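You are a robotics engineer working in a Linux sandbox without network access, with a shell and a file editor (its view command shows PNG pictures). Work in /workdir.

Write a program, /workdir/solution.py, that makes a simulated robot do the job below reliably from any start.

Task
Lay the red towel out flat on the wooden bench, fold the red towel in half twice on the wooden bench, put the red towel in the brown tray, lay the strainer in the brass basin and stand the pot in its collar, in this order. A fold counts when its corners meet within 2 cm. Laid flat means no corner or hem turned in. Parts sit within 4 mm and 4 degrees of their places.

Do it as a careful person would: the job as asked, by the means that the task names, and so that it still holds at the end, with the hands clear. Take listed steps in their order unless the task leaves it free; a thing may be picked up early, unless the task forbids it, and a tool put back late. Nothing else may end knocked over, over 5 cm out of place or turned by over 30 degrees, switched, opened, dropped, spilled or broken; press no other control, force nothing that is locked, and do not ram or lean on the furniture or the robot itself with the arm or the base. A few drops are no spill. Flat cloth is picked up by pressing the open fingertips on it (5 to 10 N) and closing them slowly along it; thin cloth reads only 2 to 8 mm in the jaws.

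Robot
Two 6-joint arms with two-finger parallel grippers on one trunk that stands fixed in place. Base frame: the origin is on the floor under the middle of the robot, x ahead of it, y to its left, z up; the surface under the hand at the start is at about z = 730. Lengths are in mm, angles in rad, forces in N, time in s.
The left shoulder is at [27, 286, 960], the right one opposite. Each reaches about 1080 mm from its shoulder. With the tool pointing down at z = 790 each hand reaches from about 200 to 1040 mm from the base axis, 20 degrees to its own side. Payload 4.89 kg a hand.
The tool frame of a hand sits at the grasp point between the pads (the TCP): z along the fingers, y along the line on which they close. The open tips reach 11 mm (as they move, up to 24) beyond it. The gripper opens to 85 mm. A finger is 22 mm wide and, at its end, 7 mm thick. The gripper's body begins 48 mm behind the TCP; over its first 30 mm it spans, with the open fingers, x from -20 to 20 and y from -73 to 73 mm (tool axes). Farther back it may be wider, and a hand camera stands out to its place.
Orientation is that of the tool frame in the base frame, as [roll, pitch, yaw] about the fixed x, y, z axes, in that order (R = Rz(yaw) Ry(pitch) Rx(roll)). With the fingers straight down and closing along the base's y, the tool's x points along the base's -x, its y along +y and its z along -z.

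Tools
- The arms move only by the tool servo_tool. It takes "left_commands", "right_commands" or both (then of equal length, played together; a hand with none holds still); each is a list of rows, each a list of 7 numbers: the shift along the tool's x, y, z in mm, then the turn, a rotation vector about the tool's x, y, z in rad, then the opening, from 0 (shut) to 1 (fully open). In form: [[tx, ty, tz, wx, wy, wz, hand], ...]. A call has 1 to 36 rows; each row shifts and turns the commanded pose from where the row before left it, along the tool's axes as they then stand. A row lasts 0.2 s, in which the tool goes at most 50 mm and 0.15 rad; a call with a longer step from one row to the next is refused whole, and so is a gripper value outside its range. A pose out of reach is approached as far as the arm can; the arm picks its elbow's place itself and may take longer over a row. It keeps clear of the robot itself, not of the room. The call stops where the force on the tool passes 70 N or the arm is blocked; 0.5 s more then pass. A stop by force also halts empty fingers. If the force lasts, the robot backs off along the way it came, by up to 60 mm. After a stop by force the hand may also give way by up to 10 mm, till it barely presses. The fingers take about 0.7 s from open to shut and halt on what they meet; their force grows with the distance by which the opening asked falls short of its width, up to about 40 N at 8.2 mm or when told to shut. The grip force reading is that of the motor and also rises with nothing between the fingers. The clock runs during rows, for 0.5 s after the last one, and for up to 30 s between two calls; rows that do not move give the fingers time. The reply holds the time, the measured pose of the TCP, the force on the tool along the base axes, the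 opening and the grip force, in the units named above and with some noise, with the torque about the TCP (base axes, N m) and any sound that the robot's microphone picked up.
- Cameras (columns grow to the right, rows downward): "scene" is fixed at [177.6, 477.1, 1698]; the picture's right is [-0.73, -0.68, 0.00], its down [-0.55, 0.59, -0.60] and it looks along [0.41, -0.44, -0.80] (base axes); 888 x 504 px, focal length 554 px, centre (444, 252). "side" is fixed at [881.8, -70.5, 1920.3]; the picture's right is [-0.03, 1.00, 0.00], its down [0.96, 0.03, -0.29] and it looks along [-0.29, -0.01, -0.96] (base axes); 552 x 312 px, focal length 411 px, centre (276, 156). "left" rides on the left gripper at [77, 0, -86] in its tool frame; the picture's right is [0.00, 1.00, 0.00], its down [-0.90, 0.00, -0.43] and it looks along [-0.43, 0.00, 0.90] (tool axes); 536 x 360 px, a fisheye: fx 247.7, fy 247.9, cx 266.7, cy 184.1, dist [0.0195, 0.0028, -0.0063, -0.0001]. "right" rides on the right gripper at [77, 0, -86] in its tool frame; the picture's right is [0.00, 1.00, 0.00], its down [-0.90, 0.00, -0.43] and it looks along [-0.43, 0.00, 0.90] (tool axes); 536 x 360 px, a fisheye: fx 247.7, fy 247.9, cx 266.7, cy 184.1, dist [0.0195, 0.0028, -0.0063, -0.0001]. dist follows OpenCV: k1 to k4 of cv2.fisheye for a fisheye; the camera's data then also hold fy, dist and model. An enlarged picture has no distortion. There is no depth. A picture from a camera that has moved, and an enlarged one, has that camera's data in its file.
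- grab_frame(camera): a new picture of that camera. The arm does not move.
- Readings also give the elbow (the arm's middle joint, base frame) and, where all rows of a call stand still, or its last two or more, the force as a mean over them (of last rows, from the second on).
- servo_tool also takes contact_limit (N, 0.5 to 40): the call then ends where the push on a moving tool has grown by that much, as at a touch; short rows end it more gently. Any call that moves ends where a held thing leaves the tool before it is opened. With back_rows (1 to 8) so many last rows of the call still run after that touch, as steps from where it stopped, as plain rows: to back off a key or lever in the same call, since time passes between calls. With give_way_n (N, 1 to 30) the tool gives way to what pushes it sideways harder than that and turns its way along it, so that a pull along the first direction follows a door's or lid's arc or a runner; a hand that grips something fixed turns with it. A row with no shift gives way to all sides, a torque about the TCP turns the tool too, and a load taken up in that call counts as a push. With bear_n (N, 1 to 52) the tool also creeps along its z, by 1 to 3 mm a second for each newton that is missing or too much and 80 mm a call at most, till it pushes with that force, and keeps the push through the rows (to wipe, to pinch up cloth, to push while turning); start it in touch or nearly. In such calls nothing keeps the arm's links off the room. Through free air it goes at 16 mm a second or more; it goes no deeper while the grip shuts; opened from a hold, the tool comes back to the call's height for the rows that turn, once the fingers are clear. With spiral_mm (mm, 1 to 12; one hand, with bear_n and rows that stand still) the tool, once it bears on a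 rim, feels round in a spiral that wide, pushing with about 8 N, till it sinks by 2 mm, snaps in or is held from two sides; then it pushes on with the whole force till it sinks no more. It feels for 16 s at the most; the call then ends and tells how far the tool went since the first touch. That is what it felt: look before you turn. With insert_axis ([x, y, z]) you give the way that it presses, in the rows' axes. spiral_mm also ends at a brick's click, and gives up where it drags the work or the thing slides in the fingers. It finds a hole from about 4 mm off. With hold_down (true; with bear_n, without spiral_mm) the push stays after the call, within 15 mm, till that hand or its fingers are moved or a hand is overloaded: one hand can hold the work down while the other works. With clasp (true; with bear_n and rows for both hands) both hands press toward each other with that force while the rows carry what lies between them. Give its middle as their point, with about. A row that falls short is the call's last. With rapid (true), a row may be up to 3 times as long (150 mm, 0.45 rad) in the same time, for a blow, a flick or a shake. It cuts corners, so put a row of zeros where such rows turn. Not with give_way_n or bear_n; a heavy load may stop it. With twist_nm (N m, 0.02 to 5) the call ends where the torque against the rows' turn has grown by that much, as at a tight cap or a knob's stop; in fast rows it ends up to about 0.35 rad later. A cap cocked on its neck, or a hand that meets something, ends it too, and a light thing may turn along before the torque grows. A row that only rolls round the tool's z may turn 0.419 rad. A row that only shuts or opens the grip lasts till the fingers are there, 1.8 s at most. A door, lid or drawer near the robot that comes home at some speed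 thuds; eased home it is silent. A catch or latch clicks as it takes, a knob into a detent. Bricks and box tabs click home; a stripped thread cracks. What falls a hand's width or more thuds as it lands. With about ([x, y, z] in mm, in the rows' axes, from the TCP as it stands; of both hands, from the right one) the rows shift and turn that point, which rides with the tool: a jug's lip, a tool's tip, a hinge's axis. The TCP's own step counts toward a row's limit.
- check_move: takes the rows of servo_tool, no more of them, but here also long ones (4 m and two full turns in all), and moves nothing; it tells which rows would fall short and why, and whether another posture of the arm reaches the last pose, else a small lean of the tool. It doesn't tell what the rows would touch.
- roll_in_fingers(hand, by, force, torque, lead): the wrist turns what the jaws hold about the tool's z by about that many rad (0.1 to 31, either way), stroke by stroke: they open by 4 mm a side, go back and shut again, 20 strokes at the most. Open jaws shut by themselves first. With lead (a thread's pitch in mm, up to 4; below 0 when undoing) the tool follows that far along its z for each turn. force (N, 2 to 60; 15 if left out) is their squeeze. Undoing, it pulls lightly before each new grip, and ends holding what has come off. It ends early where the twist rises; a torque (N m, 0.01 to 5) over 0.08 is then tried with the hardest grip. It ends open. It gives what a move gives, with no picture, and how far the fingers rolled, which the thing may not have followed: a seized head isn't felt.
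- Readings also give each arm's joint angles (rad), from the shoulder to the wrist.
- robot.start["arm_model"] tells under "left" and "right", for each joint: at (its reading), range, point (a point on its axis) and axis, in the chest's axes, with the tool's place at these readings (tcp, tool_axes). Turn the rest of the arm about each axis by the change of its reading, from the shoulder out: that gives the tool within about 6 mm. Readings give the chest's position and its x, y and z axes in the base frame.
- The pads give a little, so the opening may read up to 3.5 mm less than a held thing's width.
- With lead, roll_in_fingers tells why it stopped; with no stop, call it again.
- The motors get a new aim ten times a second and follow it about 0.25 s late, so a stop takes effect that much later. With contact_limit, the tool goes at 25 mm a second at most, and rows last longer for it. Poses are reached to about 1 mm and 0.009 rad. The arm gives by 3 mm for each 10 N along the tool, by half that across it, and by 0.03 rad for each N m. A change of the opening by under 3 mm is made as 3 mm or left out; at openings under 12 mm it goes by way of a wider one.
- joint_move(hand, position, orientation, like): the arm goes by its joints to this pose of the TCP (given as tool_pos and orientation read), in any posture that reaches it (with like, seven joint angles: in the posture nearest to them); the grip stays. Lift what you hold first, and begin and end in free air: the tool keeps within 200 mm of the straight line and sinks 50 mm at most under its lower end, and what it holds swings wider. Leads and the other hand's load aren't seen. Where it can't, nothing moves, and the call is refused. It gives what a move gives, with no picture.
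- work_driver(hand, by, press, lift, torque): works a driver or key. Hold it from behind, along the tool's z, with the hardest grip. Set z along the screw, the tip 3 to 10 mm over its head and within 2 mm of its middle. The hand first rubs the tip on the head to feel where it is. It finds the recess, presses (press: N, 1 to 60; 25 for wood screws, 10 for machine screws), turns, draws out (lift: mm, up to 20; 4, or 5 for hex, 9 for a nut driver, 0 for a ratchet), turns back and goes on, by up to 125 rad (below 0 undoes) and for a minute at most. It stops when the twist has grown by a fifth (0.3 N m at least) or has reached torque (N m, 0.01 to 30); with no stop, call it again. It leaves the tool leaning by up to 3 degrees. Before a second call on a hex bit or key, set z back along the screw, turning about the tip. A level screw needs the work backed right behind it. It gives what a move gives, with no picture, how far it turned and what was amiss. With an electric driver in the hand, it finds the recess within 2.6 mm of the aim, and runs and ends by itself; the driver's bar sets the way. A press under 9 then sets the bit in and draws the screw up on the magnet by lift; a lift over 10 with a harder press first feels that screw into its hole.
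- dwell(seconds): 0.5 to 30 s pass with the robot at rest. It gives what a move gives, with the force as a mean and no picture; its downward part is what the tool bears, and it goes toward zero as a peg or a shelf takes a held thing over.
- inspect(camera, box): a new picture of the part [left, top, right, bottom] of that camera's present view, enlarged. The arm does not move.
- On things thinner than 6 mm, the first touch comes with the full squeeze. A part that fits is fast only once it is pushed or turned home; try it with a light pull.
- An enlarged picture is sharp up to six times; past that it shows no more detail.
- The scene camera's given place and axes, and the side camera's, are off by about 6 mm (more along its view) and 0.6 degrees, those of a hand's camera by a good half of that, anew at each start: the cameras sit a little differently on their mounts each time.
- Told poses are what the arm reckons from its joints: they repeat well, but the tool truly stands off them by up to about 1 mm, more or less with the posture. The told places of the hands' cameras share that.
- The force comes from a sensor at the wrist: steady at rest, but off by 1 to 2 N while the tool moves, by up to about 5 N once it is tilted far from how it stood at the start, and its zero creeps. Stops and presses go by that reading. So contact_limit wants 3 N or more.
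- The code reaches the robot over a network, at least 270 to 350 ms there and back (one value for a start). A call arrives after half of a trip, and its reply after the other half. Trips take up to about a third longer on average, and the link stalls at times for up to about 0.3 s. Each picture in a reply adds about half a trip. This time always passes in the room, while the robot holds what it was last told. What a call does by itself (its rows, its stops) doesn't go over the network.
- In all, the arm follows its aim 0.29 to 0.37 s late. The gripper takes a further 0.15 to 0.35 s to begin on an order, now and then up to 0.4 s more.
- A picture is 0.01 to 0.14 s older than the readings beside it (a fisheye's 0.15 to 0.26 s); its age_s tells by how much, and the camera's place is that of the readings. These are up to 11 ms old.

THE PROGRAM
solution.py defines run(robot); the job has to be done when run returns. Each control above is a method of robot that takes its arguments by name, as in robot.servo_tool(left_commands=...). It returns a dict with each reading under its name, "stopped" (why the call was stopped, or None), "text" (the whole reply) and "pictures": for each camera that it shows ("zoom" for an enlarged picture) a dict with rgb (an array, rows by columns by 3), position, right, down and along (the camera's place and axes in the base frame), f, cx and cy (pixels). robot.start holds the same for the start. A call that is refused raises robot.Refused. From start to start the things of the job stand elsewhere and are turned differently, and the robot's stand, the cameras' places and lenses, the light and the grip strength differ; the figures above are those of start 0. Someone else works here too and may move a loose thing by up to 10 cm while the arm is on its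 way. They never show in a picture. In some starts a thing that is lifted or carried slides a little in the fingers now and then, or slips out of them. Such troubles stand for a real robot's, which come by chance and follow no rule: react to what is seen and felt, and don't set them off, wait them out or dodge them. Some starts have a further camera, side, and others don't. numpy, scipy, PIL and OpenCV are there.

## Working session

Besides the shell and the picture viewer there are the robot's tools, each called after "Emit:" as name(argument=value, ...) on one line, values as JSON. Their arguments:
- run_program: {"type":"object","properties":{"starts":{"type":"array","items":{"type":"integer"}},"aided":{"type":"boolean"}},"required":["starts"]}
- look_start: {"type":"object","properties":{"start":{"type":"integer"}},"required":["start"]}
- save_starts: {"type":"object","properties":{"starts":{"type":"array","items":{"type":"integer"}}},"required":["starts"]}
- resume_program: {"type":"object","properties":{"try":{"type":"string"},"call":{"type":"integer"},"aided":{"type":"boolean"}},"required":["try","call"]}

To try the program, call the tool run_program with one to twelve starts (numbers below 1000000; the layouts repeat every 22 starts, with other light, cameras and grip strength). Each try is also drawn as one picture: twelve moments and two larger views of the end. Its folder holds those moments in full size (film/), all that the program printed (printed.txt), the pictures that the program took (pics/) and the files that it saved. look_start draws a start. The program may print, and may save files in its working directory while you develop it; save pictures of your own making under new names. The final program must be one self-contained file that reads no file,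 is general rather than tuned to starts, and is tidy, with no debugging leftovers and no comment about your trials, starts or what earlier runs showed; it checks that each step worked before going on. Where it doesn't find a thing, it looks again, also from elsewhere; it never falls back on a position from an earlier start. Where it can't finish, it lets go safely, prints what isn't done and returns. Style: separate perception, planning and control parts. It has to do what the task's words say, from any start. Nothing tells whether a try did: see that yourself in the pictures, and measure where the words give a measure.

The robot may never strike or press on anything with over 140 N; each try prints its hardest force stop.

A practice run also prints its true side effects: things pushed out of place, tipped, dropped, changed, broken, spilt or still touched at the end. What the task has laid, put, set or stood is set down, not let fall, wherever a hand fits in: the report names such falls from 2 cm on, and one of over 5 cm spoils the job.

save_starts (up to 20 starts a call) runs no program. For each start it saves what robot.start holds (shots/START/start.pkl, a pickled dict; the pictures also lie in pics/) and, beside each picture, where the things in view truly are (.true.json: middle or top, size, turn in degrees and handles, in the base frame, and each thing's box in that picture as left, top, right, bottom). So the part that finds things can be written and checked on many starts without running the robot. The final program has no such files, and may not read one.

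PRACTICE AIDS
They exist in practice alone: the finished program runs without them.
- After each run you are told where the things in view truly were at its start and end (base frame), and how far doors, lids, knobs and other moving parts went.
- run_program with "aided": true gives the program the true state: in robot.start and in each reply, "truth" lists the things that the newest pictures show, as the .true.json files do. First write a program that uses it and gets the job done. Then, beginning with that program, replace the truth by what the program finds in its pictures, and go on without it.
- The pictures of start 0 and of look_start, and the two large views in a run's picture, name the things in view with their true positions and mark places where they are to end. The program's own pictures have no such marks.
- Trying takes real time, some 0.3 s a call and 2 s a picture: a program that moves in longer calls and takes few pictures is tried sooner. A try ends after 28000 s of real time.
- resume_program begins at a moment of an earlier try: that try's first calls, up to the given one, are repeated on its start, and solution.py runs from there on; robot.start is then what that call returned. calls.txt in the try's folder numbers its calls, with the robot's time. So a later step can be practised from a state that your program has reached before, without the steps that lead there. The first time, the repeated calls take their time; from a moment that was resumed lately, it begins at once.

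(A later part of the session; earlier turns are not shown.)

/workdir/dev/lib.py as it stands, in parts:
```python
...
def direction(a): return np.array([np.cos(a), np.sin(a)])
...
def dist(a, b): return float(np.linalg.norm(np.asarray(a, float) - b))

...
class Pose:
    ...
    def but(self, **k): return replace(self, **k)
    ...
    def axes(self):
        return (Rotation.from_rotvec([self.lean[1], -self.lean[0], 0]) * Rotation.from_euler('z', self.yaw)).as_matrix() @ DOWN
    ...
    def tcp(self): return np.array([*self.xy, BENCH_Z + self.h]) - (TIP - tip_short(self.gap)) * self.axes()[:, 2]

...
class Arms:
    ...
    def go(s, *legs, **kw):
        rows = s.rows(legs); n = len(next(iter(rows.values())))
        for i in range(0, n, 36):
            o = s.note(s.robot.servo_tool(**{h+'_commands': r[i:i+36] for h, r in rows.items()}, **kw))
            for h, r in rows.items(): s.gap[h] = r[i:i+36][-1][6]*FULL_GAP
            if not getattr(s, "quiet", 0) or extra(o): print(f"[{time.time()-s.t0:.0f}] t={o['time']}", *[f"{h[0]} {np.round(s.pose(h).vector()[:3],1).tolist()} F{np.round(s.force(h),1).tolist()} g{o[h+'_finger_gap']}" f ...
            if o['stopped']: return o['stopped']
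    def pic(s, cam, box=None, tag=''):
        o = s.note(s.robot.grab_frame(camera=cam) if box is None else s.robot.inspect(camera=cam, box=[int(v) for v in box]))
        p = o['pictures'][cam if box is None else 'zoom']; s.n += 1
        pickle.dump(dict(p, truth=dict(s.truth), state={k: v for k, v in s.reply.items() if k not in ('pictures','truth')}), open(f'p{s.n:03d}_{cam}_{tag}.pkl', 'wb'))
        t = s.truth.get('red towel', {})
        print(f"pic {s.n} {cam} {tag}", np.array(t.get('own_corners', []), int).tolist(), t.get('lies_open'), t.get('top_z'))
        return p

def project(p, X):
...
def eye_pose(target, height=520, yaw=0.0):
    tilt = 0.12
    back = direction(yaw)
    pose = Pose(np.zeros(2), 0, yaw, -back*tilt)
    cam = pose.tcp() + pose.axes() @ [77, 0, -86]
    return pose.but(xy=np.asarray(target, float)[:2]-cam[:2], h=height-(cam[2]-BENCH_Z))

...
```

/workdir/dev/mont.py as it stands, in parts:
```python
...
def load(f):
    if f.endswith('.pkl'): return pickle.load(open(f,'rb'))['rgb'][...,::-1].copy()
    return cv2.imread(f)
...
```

```bash
cd /workdir && cat dev/vis.py dev/show.py dev/mont.py dev/last.sh
```

```text
TOWEL = (400.0, 300.0)

class Plan:
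    """A picture redrawn as a map of a level plane: rows along x, columns along y."""
    def __init__(s, picture, low, high, res=1.0, z=BENCH_Z + 2):
        s.low, s.res = np.array(low, float), res
        gx, gy = np.meshgrid(np.arange(low[0], high[0], res), np.arange(low[1], high[1], res), indexing='ij')
        uv = project(picture, np.stack([gx, gy, np.full_like(gx, z)], -1)).astype(np.float32)
        rows, cols = picture['rgb'].shape[:2]
        s.seen = (uv[..., 0] > 0) & (uv[..., 0] < cols-1) & (uv[..., 1] > 0) & (uv[..., 1] < rows-1)
        s.rgb = cv2.remap(picture['rgb'], uv[..., 0], uv[..., 1], cv2.INTER_LINEAR, borderMode=cv2.BORDER_REPLICATE)
        log = np.log(cv2.GaussianBlur(s.rgb.astype(np.float32), (0, 0), 1.0) + 4)
        s.light, s.red, s.yellow = log[..., 1], log[..., 0]-log[..., 1], log[..., 1]-log[..., 2]
    def place(s, cell): return s.low + np.asarray(cell, float)*s.res
    def cell(s, xy): return (np.asarray(xy, float)-s.low)/s.res
    def sample(s, layer, xy):
        c = s.cell(xy)
        return ndimage.map_coordinates(layer, [c[..., 0], c[..., 1]], order=1, mode='nearest')

def disc(r):
    r = int(round(r)); return cv2.getStructuringElement(cv2.MORPH_ELLIPSE, (2*r+1, 2*r+1))
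def morph(mask, op, r): return cv2.morphologyEx(mask.astype(np.uint8), op, disc(r)) > 0

def towel_mask(plan):
    wood = plan.seen & (plan.yellow > np.percentile(plan.yellow[plan.seen], 75) - 0.1)
    wood_y, wood_r, wood_l = (np.median(l[wood]) for l in (plan.yellow, plan.red, plan.light))
    checks = morph(plan.seen & (plan.red > wood_r + 0.42) & (plan.yellow < wood_y - 0.17), cv2.MORPH_OPEN, 2/plan.res)
    if checks.sum()*plan.res**2 < 1000: return None
    body = morph(checks, cv2.MORPH_CLOSE, 12/plan.res)
    pale = np.median(plan.yellow[body & ~checks])
    mask = (plan.yellow < wood_y + 0.6*(pale - wood_y)) & (plan.light + plan.red > wood_l + wood_r - 1.2) & plan.seen
    mask = (mask & morph(checks, cv2.MORPH_DILATE, 24/plan.res)) | checks
    mask = morph(morph(mask, cv2.MORPH_OPEN, 1/plan.res), cv2.MORPH_CLOSE, 2/plan.res)
    labels, n = ndimage.label(morph(ndimage.binary_fill_holes(mask), cv2.MORPH_OPEN, 2/plan.res))
    return labels == 1 + np.argmax(ndimage.sum(checks, labels, range(1, n+1)))

@dataclass
class Tip:
    xy: np.ndarray
    inward: np.ndarray
    angle: float
    score: float
    feat: tuple = ()

class Towel:
    def __init__(s, plan, mask):
        s.plan, s.mask = plan, mask
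        s.area = mask.sum()*plan.res**2
        s.middle = plan.place(np.argwhere(mask).mean(0))
        ring = max(cv2.findContours(mask.astype(np.uint8), cv2.RETR_EXTERNAL, cv2.CHAIN_APPROX_NONE)[0], key=len)[:, 0, ::-1]
        ring = ndimage.gaussian_filter1d(plan.place(ring), 1.5, axis=0, mode='wrap')
        ring = np.vstack([ring, ring[:1]])
        run = np.r_[0, np.cumsum(np.linalg.norm(np.diff(ring, axis=0), axis=1))]
        s.outline = np.stack([np.interp(np.arange(0, run[-1]), run, c) for c in ring.T], 1)
        gx, gy = np.gradient(plan.red)
        g = (gx + 1j*gy) * morph(mask, cv2.MORPH_ERODE, 3/plan.res)
        s.edges = np.abs(g)**2
        s.weave = s.edges * np.exp(4j*np.angle(g))
        s.tips = s.find_tips()
    def find_tips(s):
        o = s.outline; n = len(o)
        def turn(k):
            a, b = o - np.roll(o, k, 0), np.roll(o, -k, 0) - o
            return np.arctan2(a[:, 0]*b[:, 1]-a[:, 1]*b[:, 0], (a*b).sum(1))
        bend = (turn(12) + turn(28))/2
        tips = []
        for i in np.flatnonzero((bend == ndimage.maximum_filter1d(bend, 41, mode='wrap')) & (bend > 0.5)):
            sides = []; hem = []; bow = []
            for sign in (-1, 1):
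                pts = o[(i + sign*np.arange(5, 40)) % n]
                way = unit(pts[-8:].mean(0) - pts[:8].mean(0)); sides.append(way)
                band = pts[:, None] + sign*perp(way)*np.arange(4, 18)[:, None]
                w = s.plan.sample(s.weave, band).sum() / (s.plan.sample(s.edges, band).sum() + 1e-9)
                hem.append((w*np.exp(-4j*heading(way))).real); bow.append(np.std((pts-pts.mean(0)) @ perp(way)))
            angle = np.arccos(np.clip(sides[0] @ sides[1], -1, 1))
            score = np.mean(hem)*np.exp(-((angle-np.pi/2)/0.45)**2)
            tips.append(Tip(o[i], unit(sides[0]+sides[1]), angle, score, (*hem, *bow)))
        return tips

def find_towel(picture, low, high, res=1.0):
    plan = Plan(picture, low, high, res)
    mask = towel_mask(plan)
    return None if mask is None else Towel(plan, mask)
import sys,glob,os
exec(open('/workdir/dev/lib.py').read()); exec(open('/workdir/dev/vis.py').read())
sys.path.insert(0,'/workdir/dev')
from mont import mont
def draw(f, half=260):
    p=pickle.load(open(f,'rb')); T=p['truth']; bx,by,_=T['wooden bench']['top']
    t=find_towel(p,(bx-405,by-100),(bx+250,by+605))
    im=t.plan.rgb[...,::-1].copy(); px=lambda q: tuple(int(round(v)) for v in t.plan.cell(q[:2])[::-1])
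    cv2.polylines(im,[np.round(t.plan.cell(t.outline)[:,::-1]).astype(np.int32)],True,(255,255,0),1)
    for k in T['red towel']['own_corners']: cv2.circle(im,px(k),7,(255,0,0),2)
    for k in t.tips:
        cv2.circle(im,px(k.xy),3,(0,255,0),-1); cv2.putText(im,f'{k.score*10:.0f}',px(k.xy-k.inward*22+[6,-6]),0,.7,(0,0,0),2)
    c=px((t.outline.min(0)+t.outline.max(0))/2)
    return cv2.getRectSubPix(im,(2*half,2*half),c), f"{f.split('/')[-2][4:]} {os.path.basename(f)[1:4]} a{t.area/1200:.0f} o{T['red towel']['lies_open']} z{T['red towel']['top_z']-730:.0f}"
if __name__=='__main__':
    r=[draw(f) for f in sys.argv[3:]]
    cv2.imwrite('/workdir/dev/m.png',mont([x[0] for x in r],int(sys.argv[1]),int(sys.argv[2]),labels=[x[1] for x in r]))
import sys,cv2,numpy as np,pickle,os
def load(f):
    if f.endswith('.pkl'): return pickle.load(open(f,'rb'))['rgb'][...,::-1].copy()
    return cv2.imread(f)
def mont(ims,nc,w,h=None,labels=None):
    h=h or int(w*ims[0].shape[0]/ims[0].shape[1]); out=[]
    for k,i in enumerate(ims):
        if i.ndim==2: i=cv2.cvtColor(i,cv2.COLOR_GRAY2BGR)
        s=min(w/i.shape[1],h/i.shape[0]); j=cv2.resize(i,(int(i.shape[1]*s),int(i.shape[0]*s)),interpolation=cv2.INTER_AREA if s<1 else cv2.INTER_CUBIC)
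        c=np.zeros((h,w,3),np.uint8); c[:j.shape[0],:j.shape[1]]=j
        if labels: cv2.putText(c,labels[k],(3,14),0,.45,(0,0,0),3); cv2.putText(c,labels[k],(3,14),0,.45,(255,255,0),1)
        out.append(c)
    while len(out)%nc: out.append(out[0]*0)
    return np.vstack([np.hstack(out[i:i+nc]) for i in range(0,len(out),nc)])
if __name__=='__main__':
    nc=int(sys.argv[1]); wh=[int(v) for v in sys.argv[2].split('x')]; fs=sys.argv[3:]
    cv2.imwrite('/workdir/dev/m.png',mont([load(f) for f in fs],nc,*wh,**({'h':None} if len(wh)==1 else {}),labels=[os.path.basename(f)[:-4] for f in fs]))
#!/bin/bash
# usage: last.sh N cols size
cd /workdir; ds=$(ls -d runs/* | tail -$1); python3 dev/mont.py $2 $3 $(for d in $ds; do ls $d/p0*${4}*.pkl; done); date
```

```bash
cd /workdir && cat dev/e5.py dev/e6.py dev/e7.py dev/e9.py; ls runs
```

```text
def run(robot):
    a = Arms(robot); T = a.truth
    a.pic('right', [137, 20, 397, 250], 's')
    bx, by, _ = T['wooden bench']['top']; W = np.array([bx-170, by+280.])
    park = {'left': Pose(np.array([W[0]-50, W[1]+380]), 300), 'right': Pose(np.array([W[0]-50, W[1]-380]), 300)}
    corners = lambda: np.array(T['red towel']['own_corners'])
    def look(tag, hand='right', c=W):
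        other = 'left' if hand == 'right' else 'right'
        a.go({other: park[other], hand: eye_pose(c, 500)})
        a.pic(hand, [157, 20, 377, 210], tag)
    def two(kl, kr, ul, ur, L, hang):
        P = pinch(a, {'left': (kl+ul*5, yaw_for(ul)), 'right': (kr+ur*5, yaw_for(ur))})
        def both(x, h, w, **k): return dict({'left': Pose(W+[x, w/2], h, 0, gap=k.get('gap', 0)), 'right': Pose(W+[x, -w/2], h, 0, gap=k.pop('gap', 0))}, **k)
        a.go({h: p.but(h=80) for h, p in P.items()})
        a.pic('left', [167, 100, 367, 300], 'in'); a.pic('right', [167, 100, 367, 300], 'in')
        a.go(both(hang/2+30, hang+60, L-110))
        a.go(both(hang/2+30, hang+60, L-30, step=5), contact_limit=3)
        w = dist(a.pose('left').xy, a.pose('right').xy); print('span', w); w -= 12
        a.pic('left', None, 'held'); a.pic('right', None, 'held')
        a.go(both(hang/2+30, hang-10, w, step=30), both(-hang/2+30, 40, w, step=30), both(-hang/2+15, 6, w, step=20))
        a.pic('left', None, 'down'); a.pic('right', None, 'down')
        a.go(both(-hang/2+15, 6, w, gap=70, rows=4), both(-hang/2+15, 80, w+60, gap=70))
    K = corners()[:, :2]; p, q = 0, 1
    two(K[p], K[q], np.array([-1, 0.]), unit([.6, .8]), 400, 300)
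    look('flat')
def run(robot):
    a = Arms(robot); T = a.truth
    a.pic('right', [157, 20, 377, 210], 's')
    bx, by, _ = T['wooden bench']['top']; W = np.array([bx-170, by+280.])
    park = {'left': Pose(np.array([W[0]-50, W[1]+380]), 300), 'right': Pose(np.array([W[0]-50, W[1]-380]), 300)}
    corners = lambda: np.array(T['red towel']['own_corners'])
    def look(tag, hand='left', c=W):
        other = 'left' if hand == 'right' else 'right'
        a.go({other: park[other], hand: eye_pose(c, 500)})
        a.pic(hand, [157, 10, 377, 210], tag)
    def two(kl, kr, ul, ur, L, hang, yl, yr):
        P = pinch(a, {'left': (kl+ul*3, yaw_for(ul)), 'right': (kr+ur*3, yaw_for(ur))}, depth=-1.5)
        def both(x, h, w, lean=0, gap=0, **k): return dict({'left': Pose(W+[x, w/2], h, yl, (0, -.7), gap).tipped((lean, 0)), 'right': Pose(W+[x, -w/2], h, yr, (0, .7), gap).tipped((lean, 0))}, **k)
        a.go({h: p.but(h=80) for h, p in P.items()}, both(hang/2+90, hang+50, L-110))
        a.go(both(hang/2+90, hang+50, L-10, step=4), contact_limit=3)
        w = dist(a.pose('left').xy, a.pose('right').xy); print('span', w); w -= 6
        a.pic('left', None, 'held'); a.pic('right', None, 'held'); a.pic('side', [200, 100, 450, 312], 'held')
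        a.go(both(hang/2+90, hang-10, w, step=30), both(-hang/2+120, 50, w, .7, step=30))
        a.pic('side', [200, 100, 450, 312], 'mid')
        a.go(both(-hang/2-10, 20, w, .8, step=20))
        a.pic('side', [200, 100, 450, 312], 'down')
        a.go(both(-hang/2-10, 20, w, .8, gap=20, rows=2), both(-hang/2-50, 50, w+80, .8, gap=20))
    K = corners()[:, :2]
    two(np.array([672, 150.]), np.array([658, -180.]), unit([-1, -1.]), unit([-1, 1]), 400, 300, -np.pi/2, np.pi/2)
    look('flat')
    K = corners()[:, :2]
    far = K[np.argsort(-K[:, 0])[:2]]; far = far[np.argsort(-far[:, 1])]
    two(far[0], far[1], unit([-1, -1.]), unit([-1, 1]), 400, 300, -np.pi/2, np.pi/2)
    look('flat')
    a.pic('left', [157, 10, 277, 120], 'q'); a.pic('left', [257, 100, 377, 210], 'q')
def run(robot):
    a = Arms(robot); T = a.truth
    a.pic('left', [157, 10, 377, 210], 's')
    bx, by, _ = T['wooden bench']['top']; W = np.array([bx-170, by+280.])
    park = {'left': Pose(np.array([W[0]-50, W[1]+380]), 300), 'right': Pose(np.array([W[0]-50, W[1]-380]), 300)}
    corners = lambda: np.array(T['red towel']['own_corners'])
    def look(tag, hand='left', c=W):
        other = 'left' if hand == 'right' else 'right'
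        a.go({other: park[other], hand: eye_pose(c, 500)})
        a.pic(hand, [157, 10, 377, 210], tag)
    def sweep(hand, pin, p0, p1, h):
        other = 'left' if hand == 'right' else 'right'
        u = unit(p1-p0); S = Pose(p0, 60, yaw_for(u), gap=0); Q = Pose(pin, 60, yaw_for(u), gap=0)
        a.go({hand: S, other: Q}, {hand: S.but(h=10), other: Q.but(h=10)})
        a.go({hand: S.but(h=h), other: Q.but(h=-2), 'step': 6})
        for f in (.3, .5, .7, 1):
            a.go({hand: a.pose(hand).but(xy=p0+(p1-p0)*f), 'step': 10})
            a.pic(hand, [117, 30, 417, 300], 'sw')
        a.go({hand: S.but(xy=p1, h=70), other: Q.but(h=70)})
    K = corners()[:, :2]
    u = unit([-.75, .65]); sweep('left', K[3]-u*200, K[3]-u*20, K[3]+u*90, 1.0)
    u = unit([-.25, -1]); sweep('right', K[2]-u*200, K[2]-u*20+[5, 0], K[2]+u*90+[5, 0], 2.0)
    look('flat')
def pinch2(a, grips, n=8):
    P = {h: Pose(xy + u*(bite-gap/2), 40, yaw_for(u, {'left': .6, 'right': -.6}[h]), gap=gap) for h, (xy, u, bite, gap, d) in grips.items()}
    a.go(P, dict({h: p.but(h=8) for h, p in P.items()}, step=30))
    a.go(dict({h: p.but(h=grips[h][4]) for h, p in P.items()}, step=5), dict({h: P[h].but(gap=0, h=d, xy=xy+u*bite) for h, (xy, u, bite, gap, d) in grips.items()}, rows=n))
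    F = {h: (a.force(h)[2], a.opening(h)) for h in P}
    a.go({h: a.pose(h).but(h=50) for h in P})
    for h in P: a.pic(h, [187, 120, 347, 280], 'in')
    return F
def run(robot):
    a = Arms(robot); T = a.truth; a.quiet = 1
    a.pic('left', [157, 10, 377, 210], 's')
    corners = lambda: np.array(T['red towel']['own_corners'])
    for name, ang, off, bite, gap, d in [('d25', 45, 0, 25, 40, -2), ('d50', 45, 0, 50, 60, -2), ('e2-25', 0, 10, 25, 40, -2), ('e2-40', 0, 10, 40, 50, -2), ('e2-on', 0, 12, 47, 40, -2), ('d35off', 45, 8, 35, 50, -2), ('d35', 45, 0, 35, 50, -4), ('d15', 45, 0, 15, 30, -2)]:
        K = corners()[:, :2]; G = {}
        for h, i in (('left', 0), ('right', 1)):
            e1 = unit(K[1-i]-K[i]); e2 = perp(e1)*np.sign(perp(e1)[0])
            u = e2*np.cos(np.radians(ang)) + e1*np.sin(np.radians(ang)); v = perp(u)*np.sign(perp(u) @ e1)
            G[h] = (K[i]+v*off, u, bite, gap, d)
        F = pinch2(a, G)
        for h, i in (('left', 0), ('right', 1)):
            p = a.pose(h); print('RES', name, h, F[h], a.opening(h), np.round(p.axes().T @ (corners()[i]-[*p.xy, p.h+730])))
        a.go({h: a.pose(h).but(h=30) for h in HANDS}, dict({h: a.pose(h).but(h=30, gap=40) for h in HANDS}, rows=3), {h: a.pose(h).but(h=70, gap=40) for h in HANDS})
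        for h in HANDS: a.pic(h, [147, 50, 387, 260], 'out')
003_start0
004_start22
005_start1
005_start2
005_start3
006_start1
007_start1
008_start1
009_start1
010_start1
011_start1
```

View /workdir/start0/pics/000_scene.png

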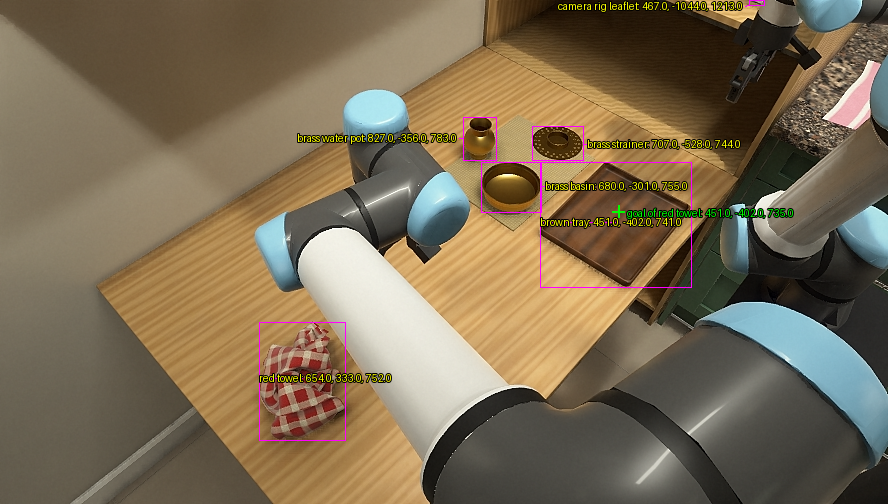

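View /workdir/start0/pics/000_right.png

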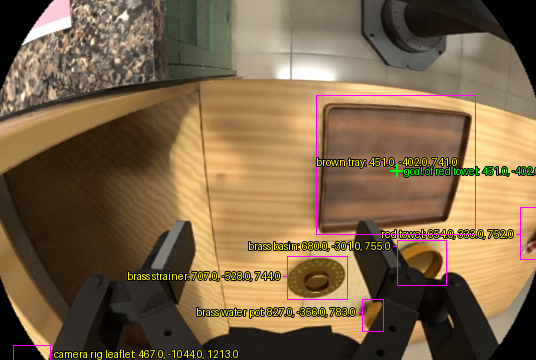

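```bash
cd /workdir && cat dev/e3.py dev/e4.py dev/summ.py; cat shots/0/pics/*scene*.true.json | head -c 5000; ls shots/0 shots/0/pics runs/005_start1
```

```text
def run(robot):
    a = Arms(robot); T = a.truth
    bx, by, _ = T['wooden bench']['top']; W = np.array([bx-130, by+300.])
    park = {'left': Pose(np.array([W[0]-50, W[1]+380]), 300), 'right': Pose(np.array([W[0]-50, W[1]-380]), 300)}
    corners = lambda: np.array(T['red towel']['own_corners'])
    def look(tag, hand='right', c=W):
        other = 'left' if hand == 'right' else 'right'
        a.go({other: park[other], hand: eye_pose(c, 560)})
        a.pic(hand, [137, 0, 397, 230], tag)
    c = np.array(T['red towel']['centre']); K = corners(); i = np.argmax(np.linalg.norm(K[:, :2]-c[:2], axis=1) - 3*(K[:, 2]-731))
    u = unit(c[:2]-K[i, :2])
    a.go({'right': park['right']})
    P = pinch(a, {'left': (K[i, :2]+u*8, yaw_for(u))})['left']
    top = Pose(W+[0, -250], 520, 0, gap=0)
    a.go({'left': P.but(h=200)}, {'left': top}, {'left': top, 'rows': 3})
    a.pic('left', None, 'hang')
    a.go({'left': top.but(h=440), 'step': 30}, {'left': top.but(xy=W+[0, 230], h=30), 'step': 35}, {'left': top.but(xy=W+[0, 250], h=6), 'step': 20}, {'left': top.but(xy=W+[0, 250], h=6, gap=60), 'rows': 4}, {'left': top.but(xy=W+[0, 280], h=80, gap=60)})
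    look('kite')
    K = corners(); A, C = K[i, :2], K[(i+2) % 4, :2]; u = unit(A-C)
    def two(kl, kr, ul, ur, L, hang):
        P = pinch(a, {'left': (kl+ul*5, yaw_for(ul)), 'right': (kr+ur*5, yaw_for(ur))})
        def both(x, h, w, **k): return dict({'left': Pose(W+[x, w/2], h, 0, gap=k.get('gap', 0)), 'right': Pose(W+[x, -w/2], h, 0, gap=k.pop('gap', 0))}, **k)
        a.go({h: p.but(h=80) for h, p in P.items()}, both(hang/2+30, hang+60, L-110))
        a.go(both(hang/2+30, hang+60, L-30, step=5), contact_limit=3)
        w = dist(a.pose('left').xy, a.pose('right').xy); print('span', w); w -= 8
        a.pic('scene', None, 'held')
        a.go(both(hang/2+30, hang-10, w, step=30), both(-hang/2+30, 40, w, step=30), both(-hang/2, 6, w, step=20), both(-hang/2, 6, w, gap=60, rows=4), both(-hang/2, 80, w+60, gap=60))
    two(A, C, -u, u, 500, 250)
    look('tri')
    K = corners()[:, :2]; c = np.array(T['red towel']['centre'])[:2]
    pairs = [(p % 4, q % 4) for p in (i, i+2) for q in (i+1, i+3)]
    p, q = min(pairs, key=lambda t: abs(dist(K[t[0]], K[t[1]])-400))
    if K[p, 1] < K[q, 1]: p, q = q, p
    ins = lambda j: unit(unit(K[(j+1) % 4]-K[j]) + unit(K[(j+3) % 4]-K[j]))
    two(K[p], K[q], ins(p), ins(q), 400, 300)
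    look('flat')
def run(robot):
    a = Arms(robot); T = a.truth
    bx, by, _ = T['wooden bench']['top']; W = np.array([bx-130, by+300.])
    def chk(tag, *legs):
        rows = a.rows([dict(l, step=140) for l in legs])
        o = robot.check_move(**{h+'_commands': r for h, r in rows.items()})
        print(tag, {k: v for k, v in o.items() if k not in ('pictures', 'truth')})
    P = Pose(np.array([550, -100.]), 30, 0, gap=0)
    a.go({'right': P, 'left': Pose(np.array([500, 400.]), 300)})
    for g in (0, 10, 20, 30, 40, 50, 60, 70, 85):
        a.go({'right': P.but(h=8, gap=g), 'rows': 2}, {'right': P.but(h=4-tip_short(g), gap=g), 'rows': 2})
        a.go({'right': a.pose('right'), 'rows': 12}, bear_n=8)
    a.go({'right': P.but(h=60, gap=60)})
    for d in (300, 250, 200, 170, 140, 110):
        for ang in (0, 45, 90, 135, 180):
            rows = a.rows([{'left': Pose(P.xy+direction(np.radians(ang))*d+[0, 150], 60, 0, gap=60), 'step': 200}, {'left': Pose(P.xy+direction(np.radians(ang))*d, 60, 0, gap=60), 'step': 50}])
            o = robot.check_move(left_commands=rows['left']); print(d, ang, o['text'][:330].replace('\n', ' | '))
    a.go({'right': Pose(np.array([400, -500.]), 300)})
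    chk('hi', {'left': Pose(np.array([600, -250.]), 520)})
    chk('hi', {'left': Pose(np.array([600, -150.]), 520)})
    chk('hi', {'left': Pose(np.array([600, -50.]), 520)})
    a.go({'left': Pose(np.array([600, -250.]), 520)})
    print(a.reply['text'])
import pickle,json,glob,numpy as np
from PIL import Image
ims=[];ims2=[]
for n in list(range(25))+[44]:
    s=pickle.load(open(f'shots/{n}/start.pkl','rb'))
    T={}
    for f in glob.glob(f'shots/{n}/pics/*.true.json'):
        for t in json.load(open(f))['things']: T[t['name']]=t
    print(n,list(s['pictures']),s['left_tool_pos'],s['right_tool_pos'],s['chest position'], s['pictures']['scene']['position'],s['pictures']['scene']['f'])
    for k,t in T.items():
        print('    ',k,t.get('centre',t.get('top')),t.get('size'),t.get('yaw'),t.get('lies_open',''),t.get('top_z',t.get('foot_top_z','')))
    ims.append(s['pictures']['scene']['rgb']); 
    ims2.append(s['pictures']['side']['rgb'] if 'side' in s['pictures'] else np.zeros((312,552,3),np.uint8))
import cv2
def mont(ims,nc,w):
    ims=[cv2.resize(i,(w,int(w*ims[0].shape[0]/ims[0].shape[1])),interpolation=cv2.INTER_AREA) for i in ims]
    while len(ims)%nc: ims.append(ims[0]*0)
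    return np.vstack([np.hstack(ims[i:i+nc]) for i in range(0,len(ims),nc)])
Image.fromarray(mont(ims[:12],3,640)).save('dev/m1.png')
Image.fromarray(mont(ims2[:24],4,480)).save('dev/m2.png')
{"time_s": 0.0, "things": [{"name": "red towel", "centre": [654.0, 333.0, 752.0], "corners": [[553.0, 317.0, 754.0], [745.0, 241.0, 733.0], [745.0, 355.0, 737.0], [605.0, 432.0, 740.0]], "top_z": 793.0, "own_corners": [[706.0, 233.0, 731.0], [629.0, 354.0, 731.0], [566.0, 313.0, 731.0], [742.0, 354.0, 731.0]], "lies_open": 0.2, "box": [259, 322, 345, 440]}, {"name": "wooden bench", "top": [728.0, -120.0, 730.0], "size": [1220.0, 820.0], "yaw": 90.0}, {"name": "towel tray", "top": [451.0, -402.0, 735.0], "size": [280.0, 220.0], "yaw": -88.0}, {"name": "brass basin", "centre": [680.0, -301.0, 755.0], "size": [139.0, 139.0, 40.0], "yaw": -90.0, "tilt": 0, "foot_top_z": [735.0, 775.0], "box": [481, 162, 541, 212]}, {"name": "brass strainer", "centre": [707.0, -528.0, 744.0], "size": [130.0, 130.0, 18.0], "yaw": 36.0, "tilt": 0, "foot_top_z": [735.0, 753.0], "box": [532, 126, 583, 160]}, {"name": "brass water pot", "centre": [827.0, -356.0, 783.0], "size": [80.0, 80.0, 96.0], "yaw": 158.0, "tilt": 0, "foot_top_z": [735.0, 831.0], "box": [463, 117, 496, 160]}, {"name": "brown tray", "centre": [451.0, -402.0, 741.0], "size": [290.0, 230.0, 22.0], "yaw": -88.0, "tilt": 0, "foot_top_z": [730.0, 752.0], "box": [540, 162, 691, 287]}, {"name": "camera rig leaflet", "centre": [467.0, -1044.0, 1213.0], "size": [420.0, 193.0, 265.0], "yaw": -90.0, "tilt": 0, "foot_top_z": [1080.0, 1345.0], "box": [749, 0, 764, 5]}]}runs/005_start1:
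calls.txt
film
film.png
p001_left_hang.pkl
p002_right_kite.pkl
p003_scene_held.pkl
p004_right_tri.pkl
p005_scene_held.pkl
p006_right_flat.pkl
pics
printed.txt
solution.py

shots/0:
pics
start.pkl

shots/0/pics:
000_left.json
000_left.png
000_left.true.json
000_right.json
000_right.png
000_right.true.json
000_scene.json
000_scene.png
000_scene.true.json
000_side.json
000_side.png
000_side.true.json
```

```bash
cd /workdir && cat > dev/summ2.py <<'E'
import pickle,json,glob,numpy as np
for n in list(range(25))+[44]:
    s=pickle.load(open(f'shots/{n}/start.pkl','rb'))
    T={}
    for f in glob.glob(f'shots/{n}/pics/*.true.json'):
        for t in json.load(open(f))['things']: T[t['name']]=t
    g=lambda k: [int(v) for v in T[k].get('centre',T[k].get('top'))[:2]] if k in T else None
    print(n,[int(v) for v in s['left_tool_pos']],[int(v) for v in s['right_tool_pos']],'B',g('wooden bench'),'T',g('red towel'),'tray',g('brown tray'),'bas',g('brass basin'),'str',g('brass strainer'),'pot',g('brass water pot'),[T[k].get('tilt') for k in ('brass basin','brass strainer','brass water pot') if k in T])
print(s.keys()); print(s['arm_model'])
E
python3 dev/summ2.py
```

```text
0 [581, 152, 1004] [378, -630, 1019] B [728, -120] T [654, 333] tray [451, -402] bas [680, -301] str [707, -528] pot [827, -356] [0, 0, 0]
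1 [546, 123, 984] [517, -431, 1087] B [728, -270] T [614, 176] tray [455, -458] bas [698, -500] str [824, -709] pot [838, -556] [0, 0, 0]
2 [607, 106, 1036] [321, -707, 1010] B [678, -270] T [581, 140] tray [416, -580] bas [656, -464] str [655, -636] pot [812, -636] [0, 0, 0]
3 [555, 77, 1066] [341, -701, 1014] B [678, -270] T [548, 148] tray [410, -521] bas [643, -453] str [672, -623] pot [804, -517] [0, 0, 0]
4 [506, 313, 1089] [686, -211, 1012] B [828, -20] T [759, 406] tray [549, -268] bas [783, -236] str [791, -408] pot [932, -419] [0, 0, 0]
5 [585, 176, 1055] [649, -371, 1038] B [628, -170] T [515, 289] tray [355, -435] bas [586, -349] str [646, -577] pot [743, -405] [0, 0, 0]
6 [551, 100, 1006] [368, -703, 1028] B [678, -270] T [550, 152] tray [420, -506] bas [657, -364] str [648, -606] pot [810, -588] [0, 0, 0]
7 [472, -35, 1002] [479, -543, 1020] B [628, -370] T [537, 93] tray [343, -623] bas [590, -547] str [601, -719] pot [723, -694] [0, 0, 0]
8 [589, 121, 1065] [570, -498, 1009] B [678, -270] T [627, 179] tray [401, -517] bas [622, -408] str [714, -660] pot [821, -514] [0, 0, 9]
9 [643, 70, 990] [339, -694, 1033] B [728, -270] T [589, 153] tray [451, -518] bas [705, -394] str [690, -613] pot [826, -633] [0, 0, 0]
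10 [523, 199, 1073] [511, -353, 1072] B [678, -170] T [560, 224] tray [404, -455] bas [641, -263] str [698, -571] pot [798, -407] [5, 0, 0]
11 [557, 48, 1050] [340, -741, 1001] B [678, -320] T [530, 144] tray [418, -618] bas [637, -505] str [643, -744] pot [758, -595] [0, 0, 0]
12 [559, 36, 1020] [331, -728, 985] B [728, -320] T [595, 97] tray [456, -517] bas [679, -539] str [680, -711] pot [834, -720] [0, 0, 0]
13 [560, -18, 1005] [416, -858, 989] B [678, -320] T [591, 122] tray [399, -509] bas [655, -453] str [634, -756] pot [774, -618] [0, 4, 0]
14 [473, -39, 1008] [318, -734, 986] B [628, -320] T [494, 95] tray [362, -573] bas [592, -478] str [586, -686] pot [744, -608] [0, 0, 0]
15 [557, 55, 1023] [642, -479, 1052] B [678, -270] T [558, 185] tray [399, -504] bas [629, -437] str [658, -650] pot [813, -542] [0, 0, 13]
16 [649, 132, 1001] [635, -390, 1091] B [678, -170] T [547, 225] tray [419, -445] bas [645, -373] str [640, -529] pot [827, -474] [0, 0, 13]
17 [557, 60, 1027] [555, -477, 1075] B [728, -270] T [575, 161] tray [453, -531] bas [701, -401] str [707, -705] pot [872, -617] [0, 4, 11]
18 [560, 0, 1078] [536, -592, 1004] B [628, -270] T [496, 198] tray [374, -524] bas [606, -479] str [604, -651] pot [742, -665] [0, 0, 0]
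19 [560, 30, 1076] [162, -778, 1003] B [678, -370] T [622, 61] tray [391, -663] bas [657, -512] str [628, -723] pot [787, -681] [0, 0, 0]
20 [645, 37, 1013] [611, -520, 1066] B [628, -320] T [521, 123] tray [371, -543] bas [591, -486] str [617, -677] pot [779, -635] [0, 0, 13]
21 [550, 105, 1055] [351, -681, 984] B [728, -220] T [590, 205] tray [448, -450] bas [704, -419] str [717, -655] pot [860, -576] [0, 0, 0]
22 [559, 227, 1002] [661, -272, 1048] B [728, -120] T [654, 333] tray [451, -402] bas [680, -301] str [707, -528] pot [827, -356] [0, 0, 0]
23 [556, 64, 1079] [366, -709, 1047] B [728, -270] T [614, 176] tray [455, -458] bas [698, -500] str [824, -709] pot [838, -556] [0, 0, 0]
24 [557, 59, 1071] [550, -533, 1059] B [678, -270] T [581, 140] tray [416, -580] bas [656, -464] str [655, -636] pot [812, -636] [0, 0, 0]
44 [699, 319, 1027] [605, -348, 1000] B [728, -120] T [654, 334] tray [451, -402] bas [680, -301] str [707, -528] pot [827, -356] [0, 0, 0]
dict_keys(['stopped', 'text', 'time', 'left_tool_pos', 'left_orientation', 'left_wrist_force', 'left_ft_torque', 'left_finger_gap', 'left_grip_force', 'left_joint angles', 'left_elbow', 'right_tool_pos', 'right_orientation', 'right_wrist_force', 'right_ft_torque', 'right_finger_gap', 'right_grip_force', 'right_joint angles', 'right_elbow', 'chest position', 'chest axes', 'pictures', 'arm_model'])
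{'left': {'at': [-0.05288, 0.36582, 0.0, 1.43012, 1.79507, 1.57132, -0.05219], 'range': [[-2.96706, 2.96706], [-1.65806, 1.95477], [0.0, 0.0], [0.03491, 2.86234], [-1.15192, 4.76475], [-2.96706, 2.96706], [-3.05433, 3.05433]], 'point': [[60.0, 420.0, 0.0], [67.3, 282.2, 0.0], [67.3, 282.2, 0.0], [212.2, 421.0, 396.9], [593.7, 441.2, 309.4], [600.4, 314.4, 309.4], [700.2, 319.7, 209.3]], 'axis': [[0.0, 0.0, -1.0], [-0.0528, 0.9986, 0.0], [0.0, 0.0, 0.0], [-0.0528, 0.9986, 0.0], [0.0528, -0.9986, 0.0], [0.9986, 0.0528, -0.0009], [0.0009, -0.0005, 1.0]], 'slides': [False, False, False, False, False, False, False], 'tcp': [700.1, 319.8, 67.3], 'tool_axes': [[-1.0, -0.0007, 0.0009], [-0.0007, 1.0, 0.0005], [-0.0009, 0.0005, -1.0]]}, 'right': {'at': [-0.11572, 0.15551, 0.0, 1.77186, 1.92684, 1.57115, -0.11572], 'range': [[-2.96706, 2.96706], [-1.65806, 1.95477], [0.0, 0.0], [0.03491, 2.86234], [-1.15192, 4.76475], [-2.96706, 2.96706], [-3.05433, 3.05433]], 'point': [[60.0, -420.0, 0.0], [75.9, -282.9, 0.0], [75.9, -282.9, 0.0], [126.2, -420.7, 419.9], [491.1, -463.1, 283.0], [505.7, -336.9, 283.0], [605.0, -348.5, 183.0]], 'axis': [[0.0, 0.0, 1.0], [0.1155, 0.9933, 0.0], [0.0, 0.0, 0.0], [0.1155, 0.9933, 0.0], [-0.1155, -0.9933, 0.0], [-0.9933, 0.1155, 0.0005], [-0.0005, -0.0004, -1.0]], 'slides': [False, False, False, False, False, False, False], 'tcp': [605.0, -348.6, 40.9], 'tool_axes': [[-1.0, 0.0, 0.0005], [0.0, 1.0, -0.0004], [-0.0005, -0.0004, -1.0]]}}
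```

```bash
cd /workdir && cat > dev/e10.py <<'E'
def aim(cam_at, target, yaw):
    """camera at cam_at, tool yaw, tool leaning so that target is seen about 25 deg above the axis."""
    d = np.asarray(target, float) - cam_at
    back = direction(yaw)
    down = np.arctan2(d[:2] @ back, -d[2])
    pose = Pose(np.zeros(2), 0, yaw, back*(down-0.2))
    cam = pose.tcp() + pose.axes() @ [77, 0, -86]
    return pose.but(xy=np.asarray(cam_at)[:2]-cam[:2], h=cam_at[2]-cam[2])
def zoom(a, hand, X, r, tag):
    p = dict(a.robot.start['pictures'][hand]); P = a.pose(hand); R = P.axes()
    p.update(position=P.tcp()+R@[77, 0, -86], right=R@[0, 1, 0], down=R@[-.9, 0, -.43], along=R@[-.43, 0, .9])
    u, v = project(p, X); k = max(30, 248*r/dist(X, p['position']))
    return a.pic(hand, [u-k, v-k, u+k, v+k], tag)
def run(robot):
    a = Arms(robot); T = a.truth
    names = ['brass basin', 'brass strainer', 'brass water pot']
    C = {n: np.array(T[n]['centre']) for n in names}; M = np.mean(list(C.values()), 0)
    a.go({'right': eye_pose(M-[80, 0, 0], 480)})
    a.pic('right', None, 'all'); zoom(a, 'right', M, 230, 'allz')
    for n in names:
        a.go({'right': eye_pose(C[n], 280)})
        zoom(a, 'right', C[n], 85, n[6:9]+'top')
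    for n in names:
        a.go({'right': aim(np.array([C[n][0]-300, C[n][1], 730+190]), C[n], 0)})
        zoom(a, 'right', C[n], 85, n[6:9]+'side')
E
cat dev/lib.py dev/e10.py > solution.py
```

```text
(no output)
```

Emit:
run_program(starts=[0,10,17], aided=true)

```text
start 0: the program ran to its end; ended at 23 s after 15 calls; force stops 0; side effects: none; picture: runs/012_start0/film.png
truly, at the start (base frame, mm): red towel middle [654.0, 333.0, 752.0], its own corners [[706.0, 233.0, 731.0], [629.0, 354.0, 731.0], [566.0, 313.0, 731.0], [742.0, 354.0, 731.0]], 20% lying open; wooden bench top [728.0, -120.0, 730.0], turned 90.0 degrees; towel tray top [451.0, -402.0, 735.0], turned -88.0 degrees; brass basin middle [680.0, -301.0, 755.0], turned -90.0 degrees; brass strainer middle [707.0, -528.0, 744.0], turned 36.0 degrees; brass water pot middle [827.0, -356.0, 783.0], turned 158.0 degrees; brown tray middle [451.0, -402.0, 741.0], turned -88.0 degrees; camera rig leaflet middle [467.0, -1044.0, 1213.0], turned -90.0 degrees
truly, at the end (base frame, mm): red towel middle [654.0, 333.0, 752.0], its own corners [[706.0, 233.0, 731.0], [629.0, 354.0, 731.0], [566.0, 313.0, 731.0], [742.0, 354.0, 731.0]], 20% lying open; wooden bench top [728.0, -120.0, 730.0], turned 90.0 degrees; towel tray top [451.0, -402.0, 735.0], turned -88.0 degrees; brass basin middle [680.0, -301.0, 755.0], turned -90.0 degrees; brass strainer middle [707.0, -528.0, 744.0], turned 36.0 degrees; brass water pot middle [827.0, -356.0, 783.0], turned 158.0 degrees; reed mat middle [728.0, -385.0, 732.0], turned -90.0 degrees; brown tray middle [451.0, -402.0, 741.0], turned -88.0 degrees
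[3] t=3.8 r [722.5, -395.4, 374.1] F[-0.3, -0.8, -0.6] g85.1 
pic 1 right all [[706, 233, 731], [629, 354, 731], [566, 313, 731], [742, 354, 731]] 0.2 793.0
pic 2 right allz [[706, 233, 731], [629, 354, 731], [566, 313, 731], [742, 354, 731]] 0.2 793.0
[7] t=6.9 r [744.1, -300.9, 175.8] F[0.2, 0.0, -0.5] g85.1 
pic 3 right bastop [[706, 233, 731], [629, 354, 731], [566, 313, 731], [742, 354, 731]] 0.2 793.0
[10] t=10.5 r [772.9, -527.4, 173.6] F[0.1, -0.1, -1.1] g85.1 
pic 4 right strtop [[706, 233, 731], [629, 354, 731], [566, 313, 731], [742, 354, 731]] 0.2 793.0
[13] t=13.0 r [891.0, -354.9, 175.0] F[0.4, -0.2, -0.7] g85.1 
pic 5 right wattop [[706, 233, 731], [629, 354, 731], [566, 313, 731], [742, 354, 731]] 0.2 793.0
[17] t=16.2 r [503.4, -303.1, 187.3] F[-0.9, 2.3, 1.0] g85.1 
pic 6 right basside [[706, 233, 731], [629, 354, 731], [566, 313, 731], [742, 354, 731]] 0.2 793.0
[20] t=19.1 r [530.5, -528.0, 181.6] F[0.0, 2.1, 0.5] g85.1 
pic 7 right strside [[706, 233, 731], [629, 354, 731], [566, 313, 731], [742, 354, 731]] 0.2 793.0
[23] t=22.5 r [650.5, -357.0, 194.7] F[-0.6, 2.1, 0.3] g85.1 
pic 8 right watside [[706, 233, 731], [629, 354, 731], [566, 313, 731], [742, 354, 731]] 0.2 793.0

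start 10: the program ran to its end; ended at 23 s after 15 calls; force stops 0; side effects: none; picture: runs/012_start10/film.png
truly, at the start (base frame, mm): red towel middle [560.0, 224.0, 750.0], its own corners [[678.0, 197.0, 731.0], [531.0, 227.0, 731.0], [512.0, 123.0, 731.0], [642.0, 304.0, 731.0]], 23% lying open; wooden bench top [678.0, -170.0, 730.0], turned 90.0 degrees; towel tray top [404.0, -455.0, 735.0], turned -88.0 degrees; brass basin middle [641.0, -263.0, 754.0], turned -62.0 degrees; brass strainer middle [698.0, -571.0, 744.0], turned 106.0 degrees; brass water pot middle [798.0, -407.0, 783.0], turned 74.0 degrees; brown tray middle [404.0, -455.0, 741.0], turned -88.0 degrees; reed mat middle [678.0, -435.0, 732.0], turned -90.0 degrees
truly, at the end (base frame, mm): red towel middle [560.0, 224.0, 750.0], its own corners [[678.0, 197.0, 731.0], [531.0, 227.0, 731.0], [512.0, 123.0, 731.0], [642.0, 304.0, 731.0]], 23% lying open; wooden bench top [678.0, -170.0, 730.0], turned 90.0 degrees; towel tray top [404.0, -455.0, 735.0], turned -88.0 degrees; brass basin middle [641.0, -263.0, 754.0], turned -62.0 degrees; brass strainer middle [698.0, -571.0, 744.0], turned 106.0 degrees; brass water pot middle [798.0, -407.0, 783.0], turned 74.0 degrees; reed mat middle [678.0, -435.0, 732.0], turned -90.0 degrees; brown tray middle [404.0, -455.0, 741.0], turned -88.0 degrees
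[1] t=1.9 r [696.9, -413.5, 375.4] F[-0.5, 0.5, -0.7] g85.1 
pic 1 right all [[678, 197, 731], [531, 227, 731], [512, 123, 731], [642, 304, 731]] 0.23 792.0
pic 2 right allz [[678, 197, 731], [531, 227, 731], [512, 123, 731], [642, 304, 731]] 0.23 792.0
[6] t=5.3 r [705.9, -263.5, 173.5] F[0.1, 0.0, -0.9] g85.1 
pic 3 right bastop [[678, 197, 731], [531, 227, 731], [512, 123, 731], [642, 304, 731]] 0.23 792.0
[10] t=9.3 r [764.2, -570.1, 175.4] F[-0.4, 0.2, -0.3] g85.1 
pic 4 right strtop [[678, 197, 731], [531, 227, 731], [512, 123, 731], [642, 304, 731]] 0.23 792.0
[13] t=12.7 r [862.9, -408.7, 174.6] F[-0.6, 0.5, -0.6] g85.1 
pic 5 right wattop [[678, 197, 731], [531, 227, 731], [512, 123, 731], [642, 304, 731]] 0.23 792.0
[17] t=17.2 r [464.8, -261.7, 187.2] F[1.0, -1.2, 0.0] g85.1 
pic 6 right basside [[678, 197, 731], [531, 227, 731], [512, 123, 731], [642, 304, 731]] 0.23 792.0
[20] t=20.1 r [474.0, -313.5, 186.1] F[0.6, -1.3, -0.1] g85.1 right hand out of reach, approached as far as the arm can: row 2 (row 2: the arm would meet the robot's body; short by 26.0 mm and 0.0 rad)
pic 7 right strside [[678, 197, 731], [531, 227, 731], [512, 123, 731], [642, 304, 731]] 0.23 792.0
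[22] t=22.4 r [621.3, -407.2, 194.7] F[0.9, -1.1, 0.0] g85.1 
pic 8 right watside [[678, 197, 731], [531, 227, 731], [512, 123, 731], [642, 304, 731]] 0.23 792.0

start 17: the program ran to its end; ended at 23 s after 15 calls; force stops 0; side effects: none; picture: runs/012_start17/film.png
truly, at the start (base frame, mm): red towel middle [575.0, 161.0, 752.0], its own corners [[683.0, 120.0, 731.0], [543.0, 159.0, 731.0], [535.0, 87.0, 732.0], [632.0, 246.0, 731.0]], 21% lying open; wooden bench top [728.0, -270.0, 730.0], turned 90.0 degrees; towel tray top [453.0, -531.0, 735.0], turned -88.0 degrees; brass basin middle [701.0, -401.0, 755.0], turned -178.0 degrees; brass strainer middle [707.0, -705.0, 744.0], turned 91.0 degrees; brass water pot middle [872.0, -617.0, 781.0], turned 106.0 degrees; brown tray middle [453.0, -531.0, 741.0], turned -88.0 degrees; reed mat middle [733.0, -535.0, 732.0], turned -89.0 degrees
truly, at the end (base frame, mm): red towel middle [575.0, 161.0, 752.0], its own corners [[683.0, 120.0, 731.0], [543.0, 159.0, 731.0], [535.0, 87.0, 732.0], [632.0, 246.0, 731.0]], 21% lying open; wooden bench top [728.0, -270.0, 730.0], turned 90.0 degrees; towel tray top [453.0, -531.0, 735.0], turned -88.0 degrees; brass basin middle [701.0, -401.0, 755.0], turned -178.0 degrees; brass strainer middle [707.0, -705.0, 744.0], turned 91.0 degrees; brass water pot middle [872.0, -617.0, 781.0], turned 106.0 degrees; reed mat middle [733.0, -535.0, 732.0], turned -89.0 degrees; brown tray middle [453.0, -531.0, 741.0], turned -88.0 degrees
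[2] t=1.9 r [744.3, -574.0, 375.1] F[0.5, -0.2, 0.7] g85.1 
pic 1 right all [[683, 120, 731], [543, 159, 731], [535, 87, 732], [632, 246, 731]] 0.21 795.0
pic 2 right allz [[683, 120, 731], [543, 159, 731], [535, 87, 732], [632, 246, 731]] 0.21 795.0
[7] t=5.1 r [766.5, -401.5, 173.7] F[1.2, 0.2, 0.0] g85.1 
pic 3 right bastop [[683, 120, 731], [543, 159, 731], [535, 87, 732], [632, 246, 731]] 0.21 795.0
[10] t=8.1 r [771.1, -706.0, 174.6] F[0.5, 0.2, -0.2] g85.1 
pic 4 right strtop [[683, 120, 731], [543, 159, 731], [535, 87, 732], [632, 246, 731]] 0.21 795.0
[12] t=10.9 r [905.0, -633.6, 175.1] F[0.4, 0.4, -0.1] g85.1 right hand out of reach, approached as far as the arm can: row 5 (row 5: joint 3 at its end (1 is at the shoulder); short by 36.0 mm and 0.0 rad)
pic 5 right wattop [[683, 120, 731], [543, 159, 731], [535, 87, 732], [632, 246, 731]] 0.21 795.0
[18] t=15.8 r [525.1, -401.1, 187.6] F[-2.3, -0.1, -0.1] g85.1 
pic 6 right basside [[683, 120, 731], [543, 159, 731], [535, 87, 732], [632, 246, 731]] 0.21 795.0
[22] t=19.4 r [530.7, -704.3, 183.6] F[-2.0, 0.9, 0.6] g85.1 
pic 7 right strside [[683, 120, 731], [543, 159, 731], [535, 87, 732], [632, 246, 731]] 0.21 795.0
[26] t=22.7 r [694.6, -617.9, 194.3] F[-2.3, 1.2, -0.1] g85.1 
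pic 8 right watside [[683, 120, 731], [543, 159, 731], [535, 87, 732], [632, 246, 731]] 0.21 795.0
```

```bash
cd /workdir && python3 dev/mont.py 4 450x450 runs/012_start0/p00{2,3,4,5,6,7,8}*.pkl runs/012_start10/p00{2,6}*.pkl runs/012_start17/p00{2,7,8}*.pkl
```

```text
(no output)
```

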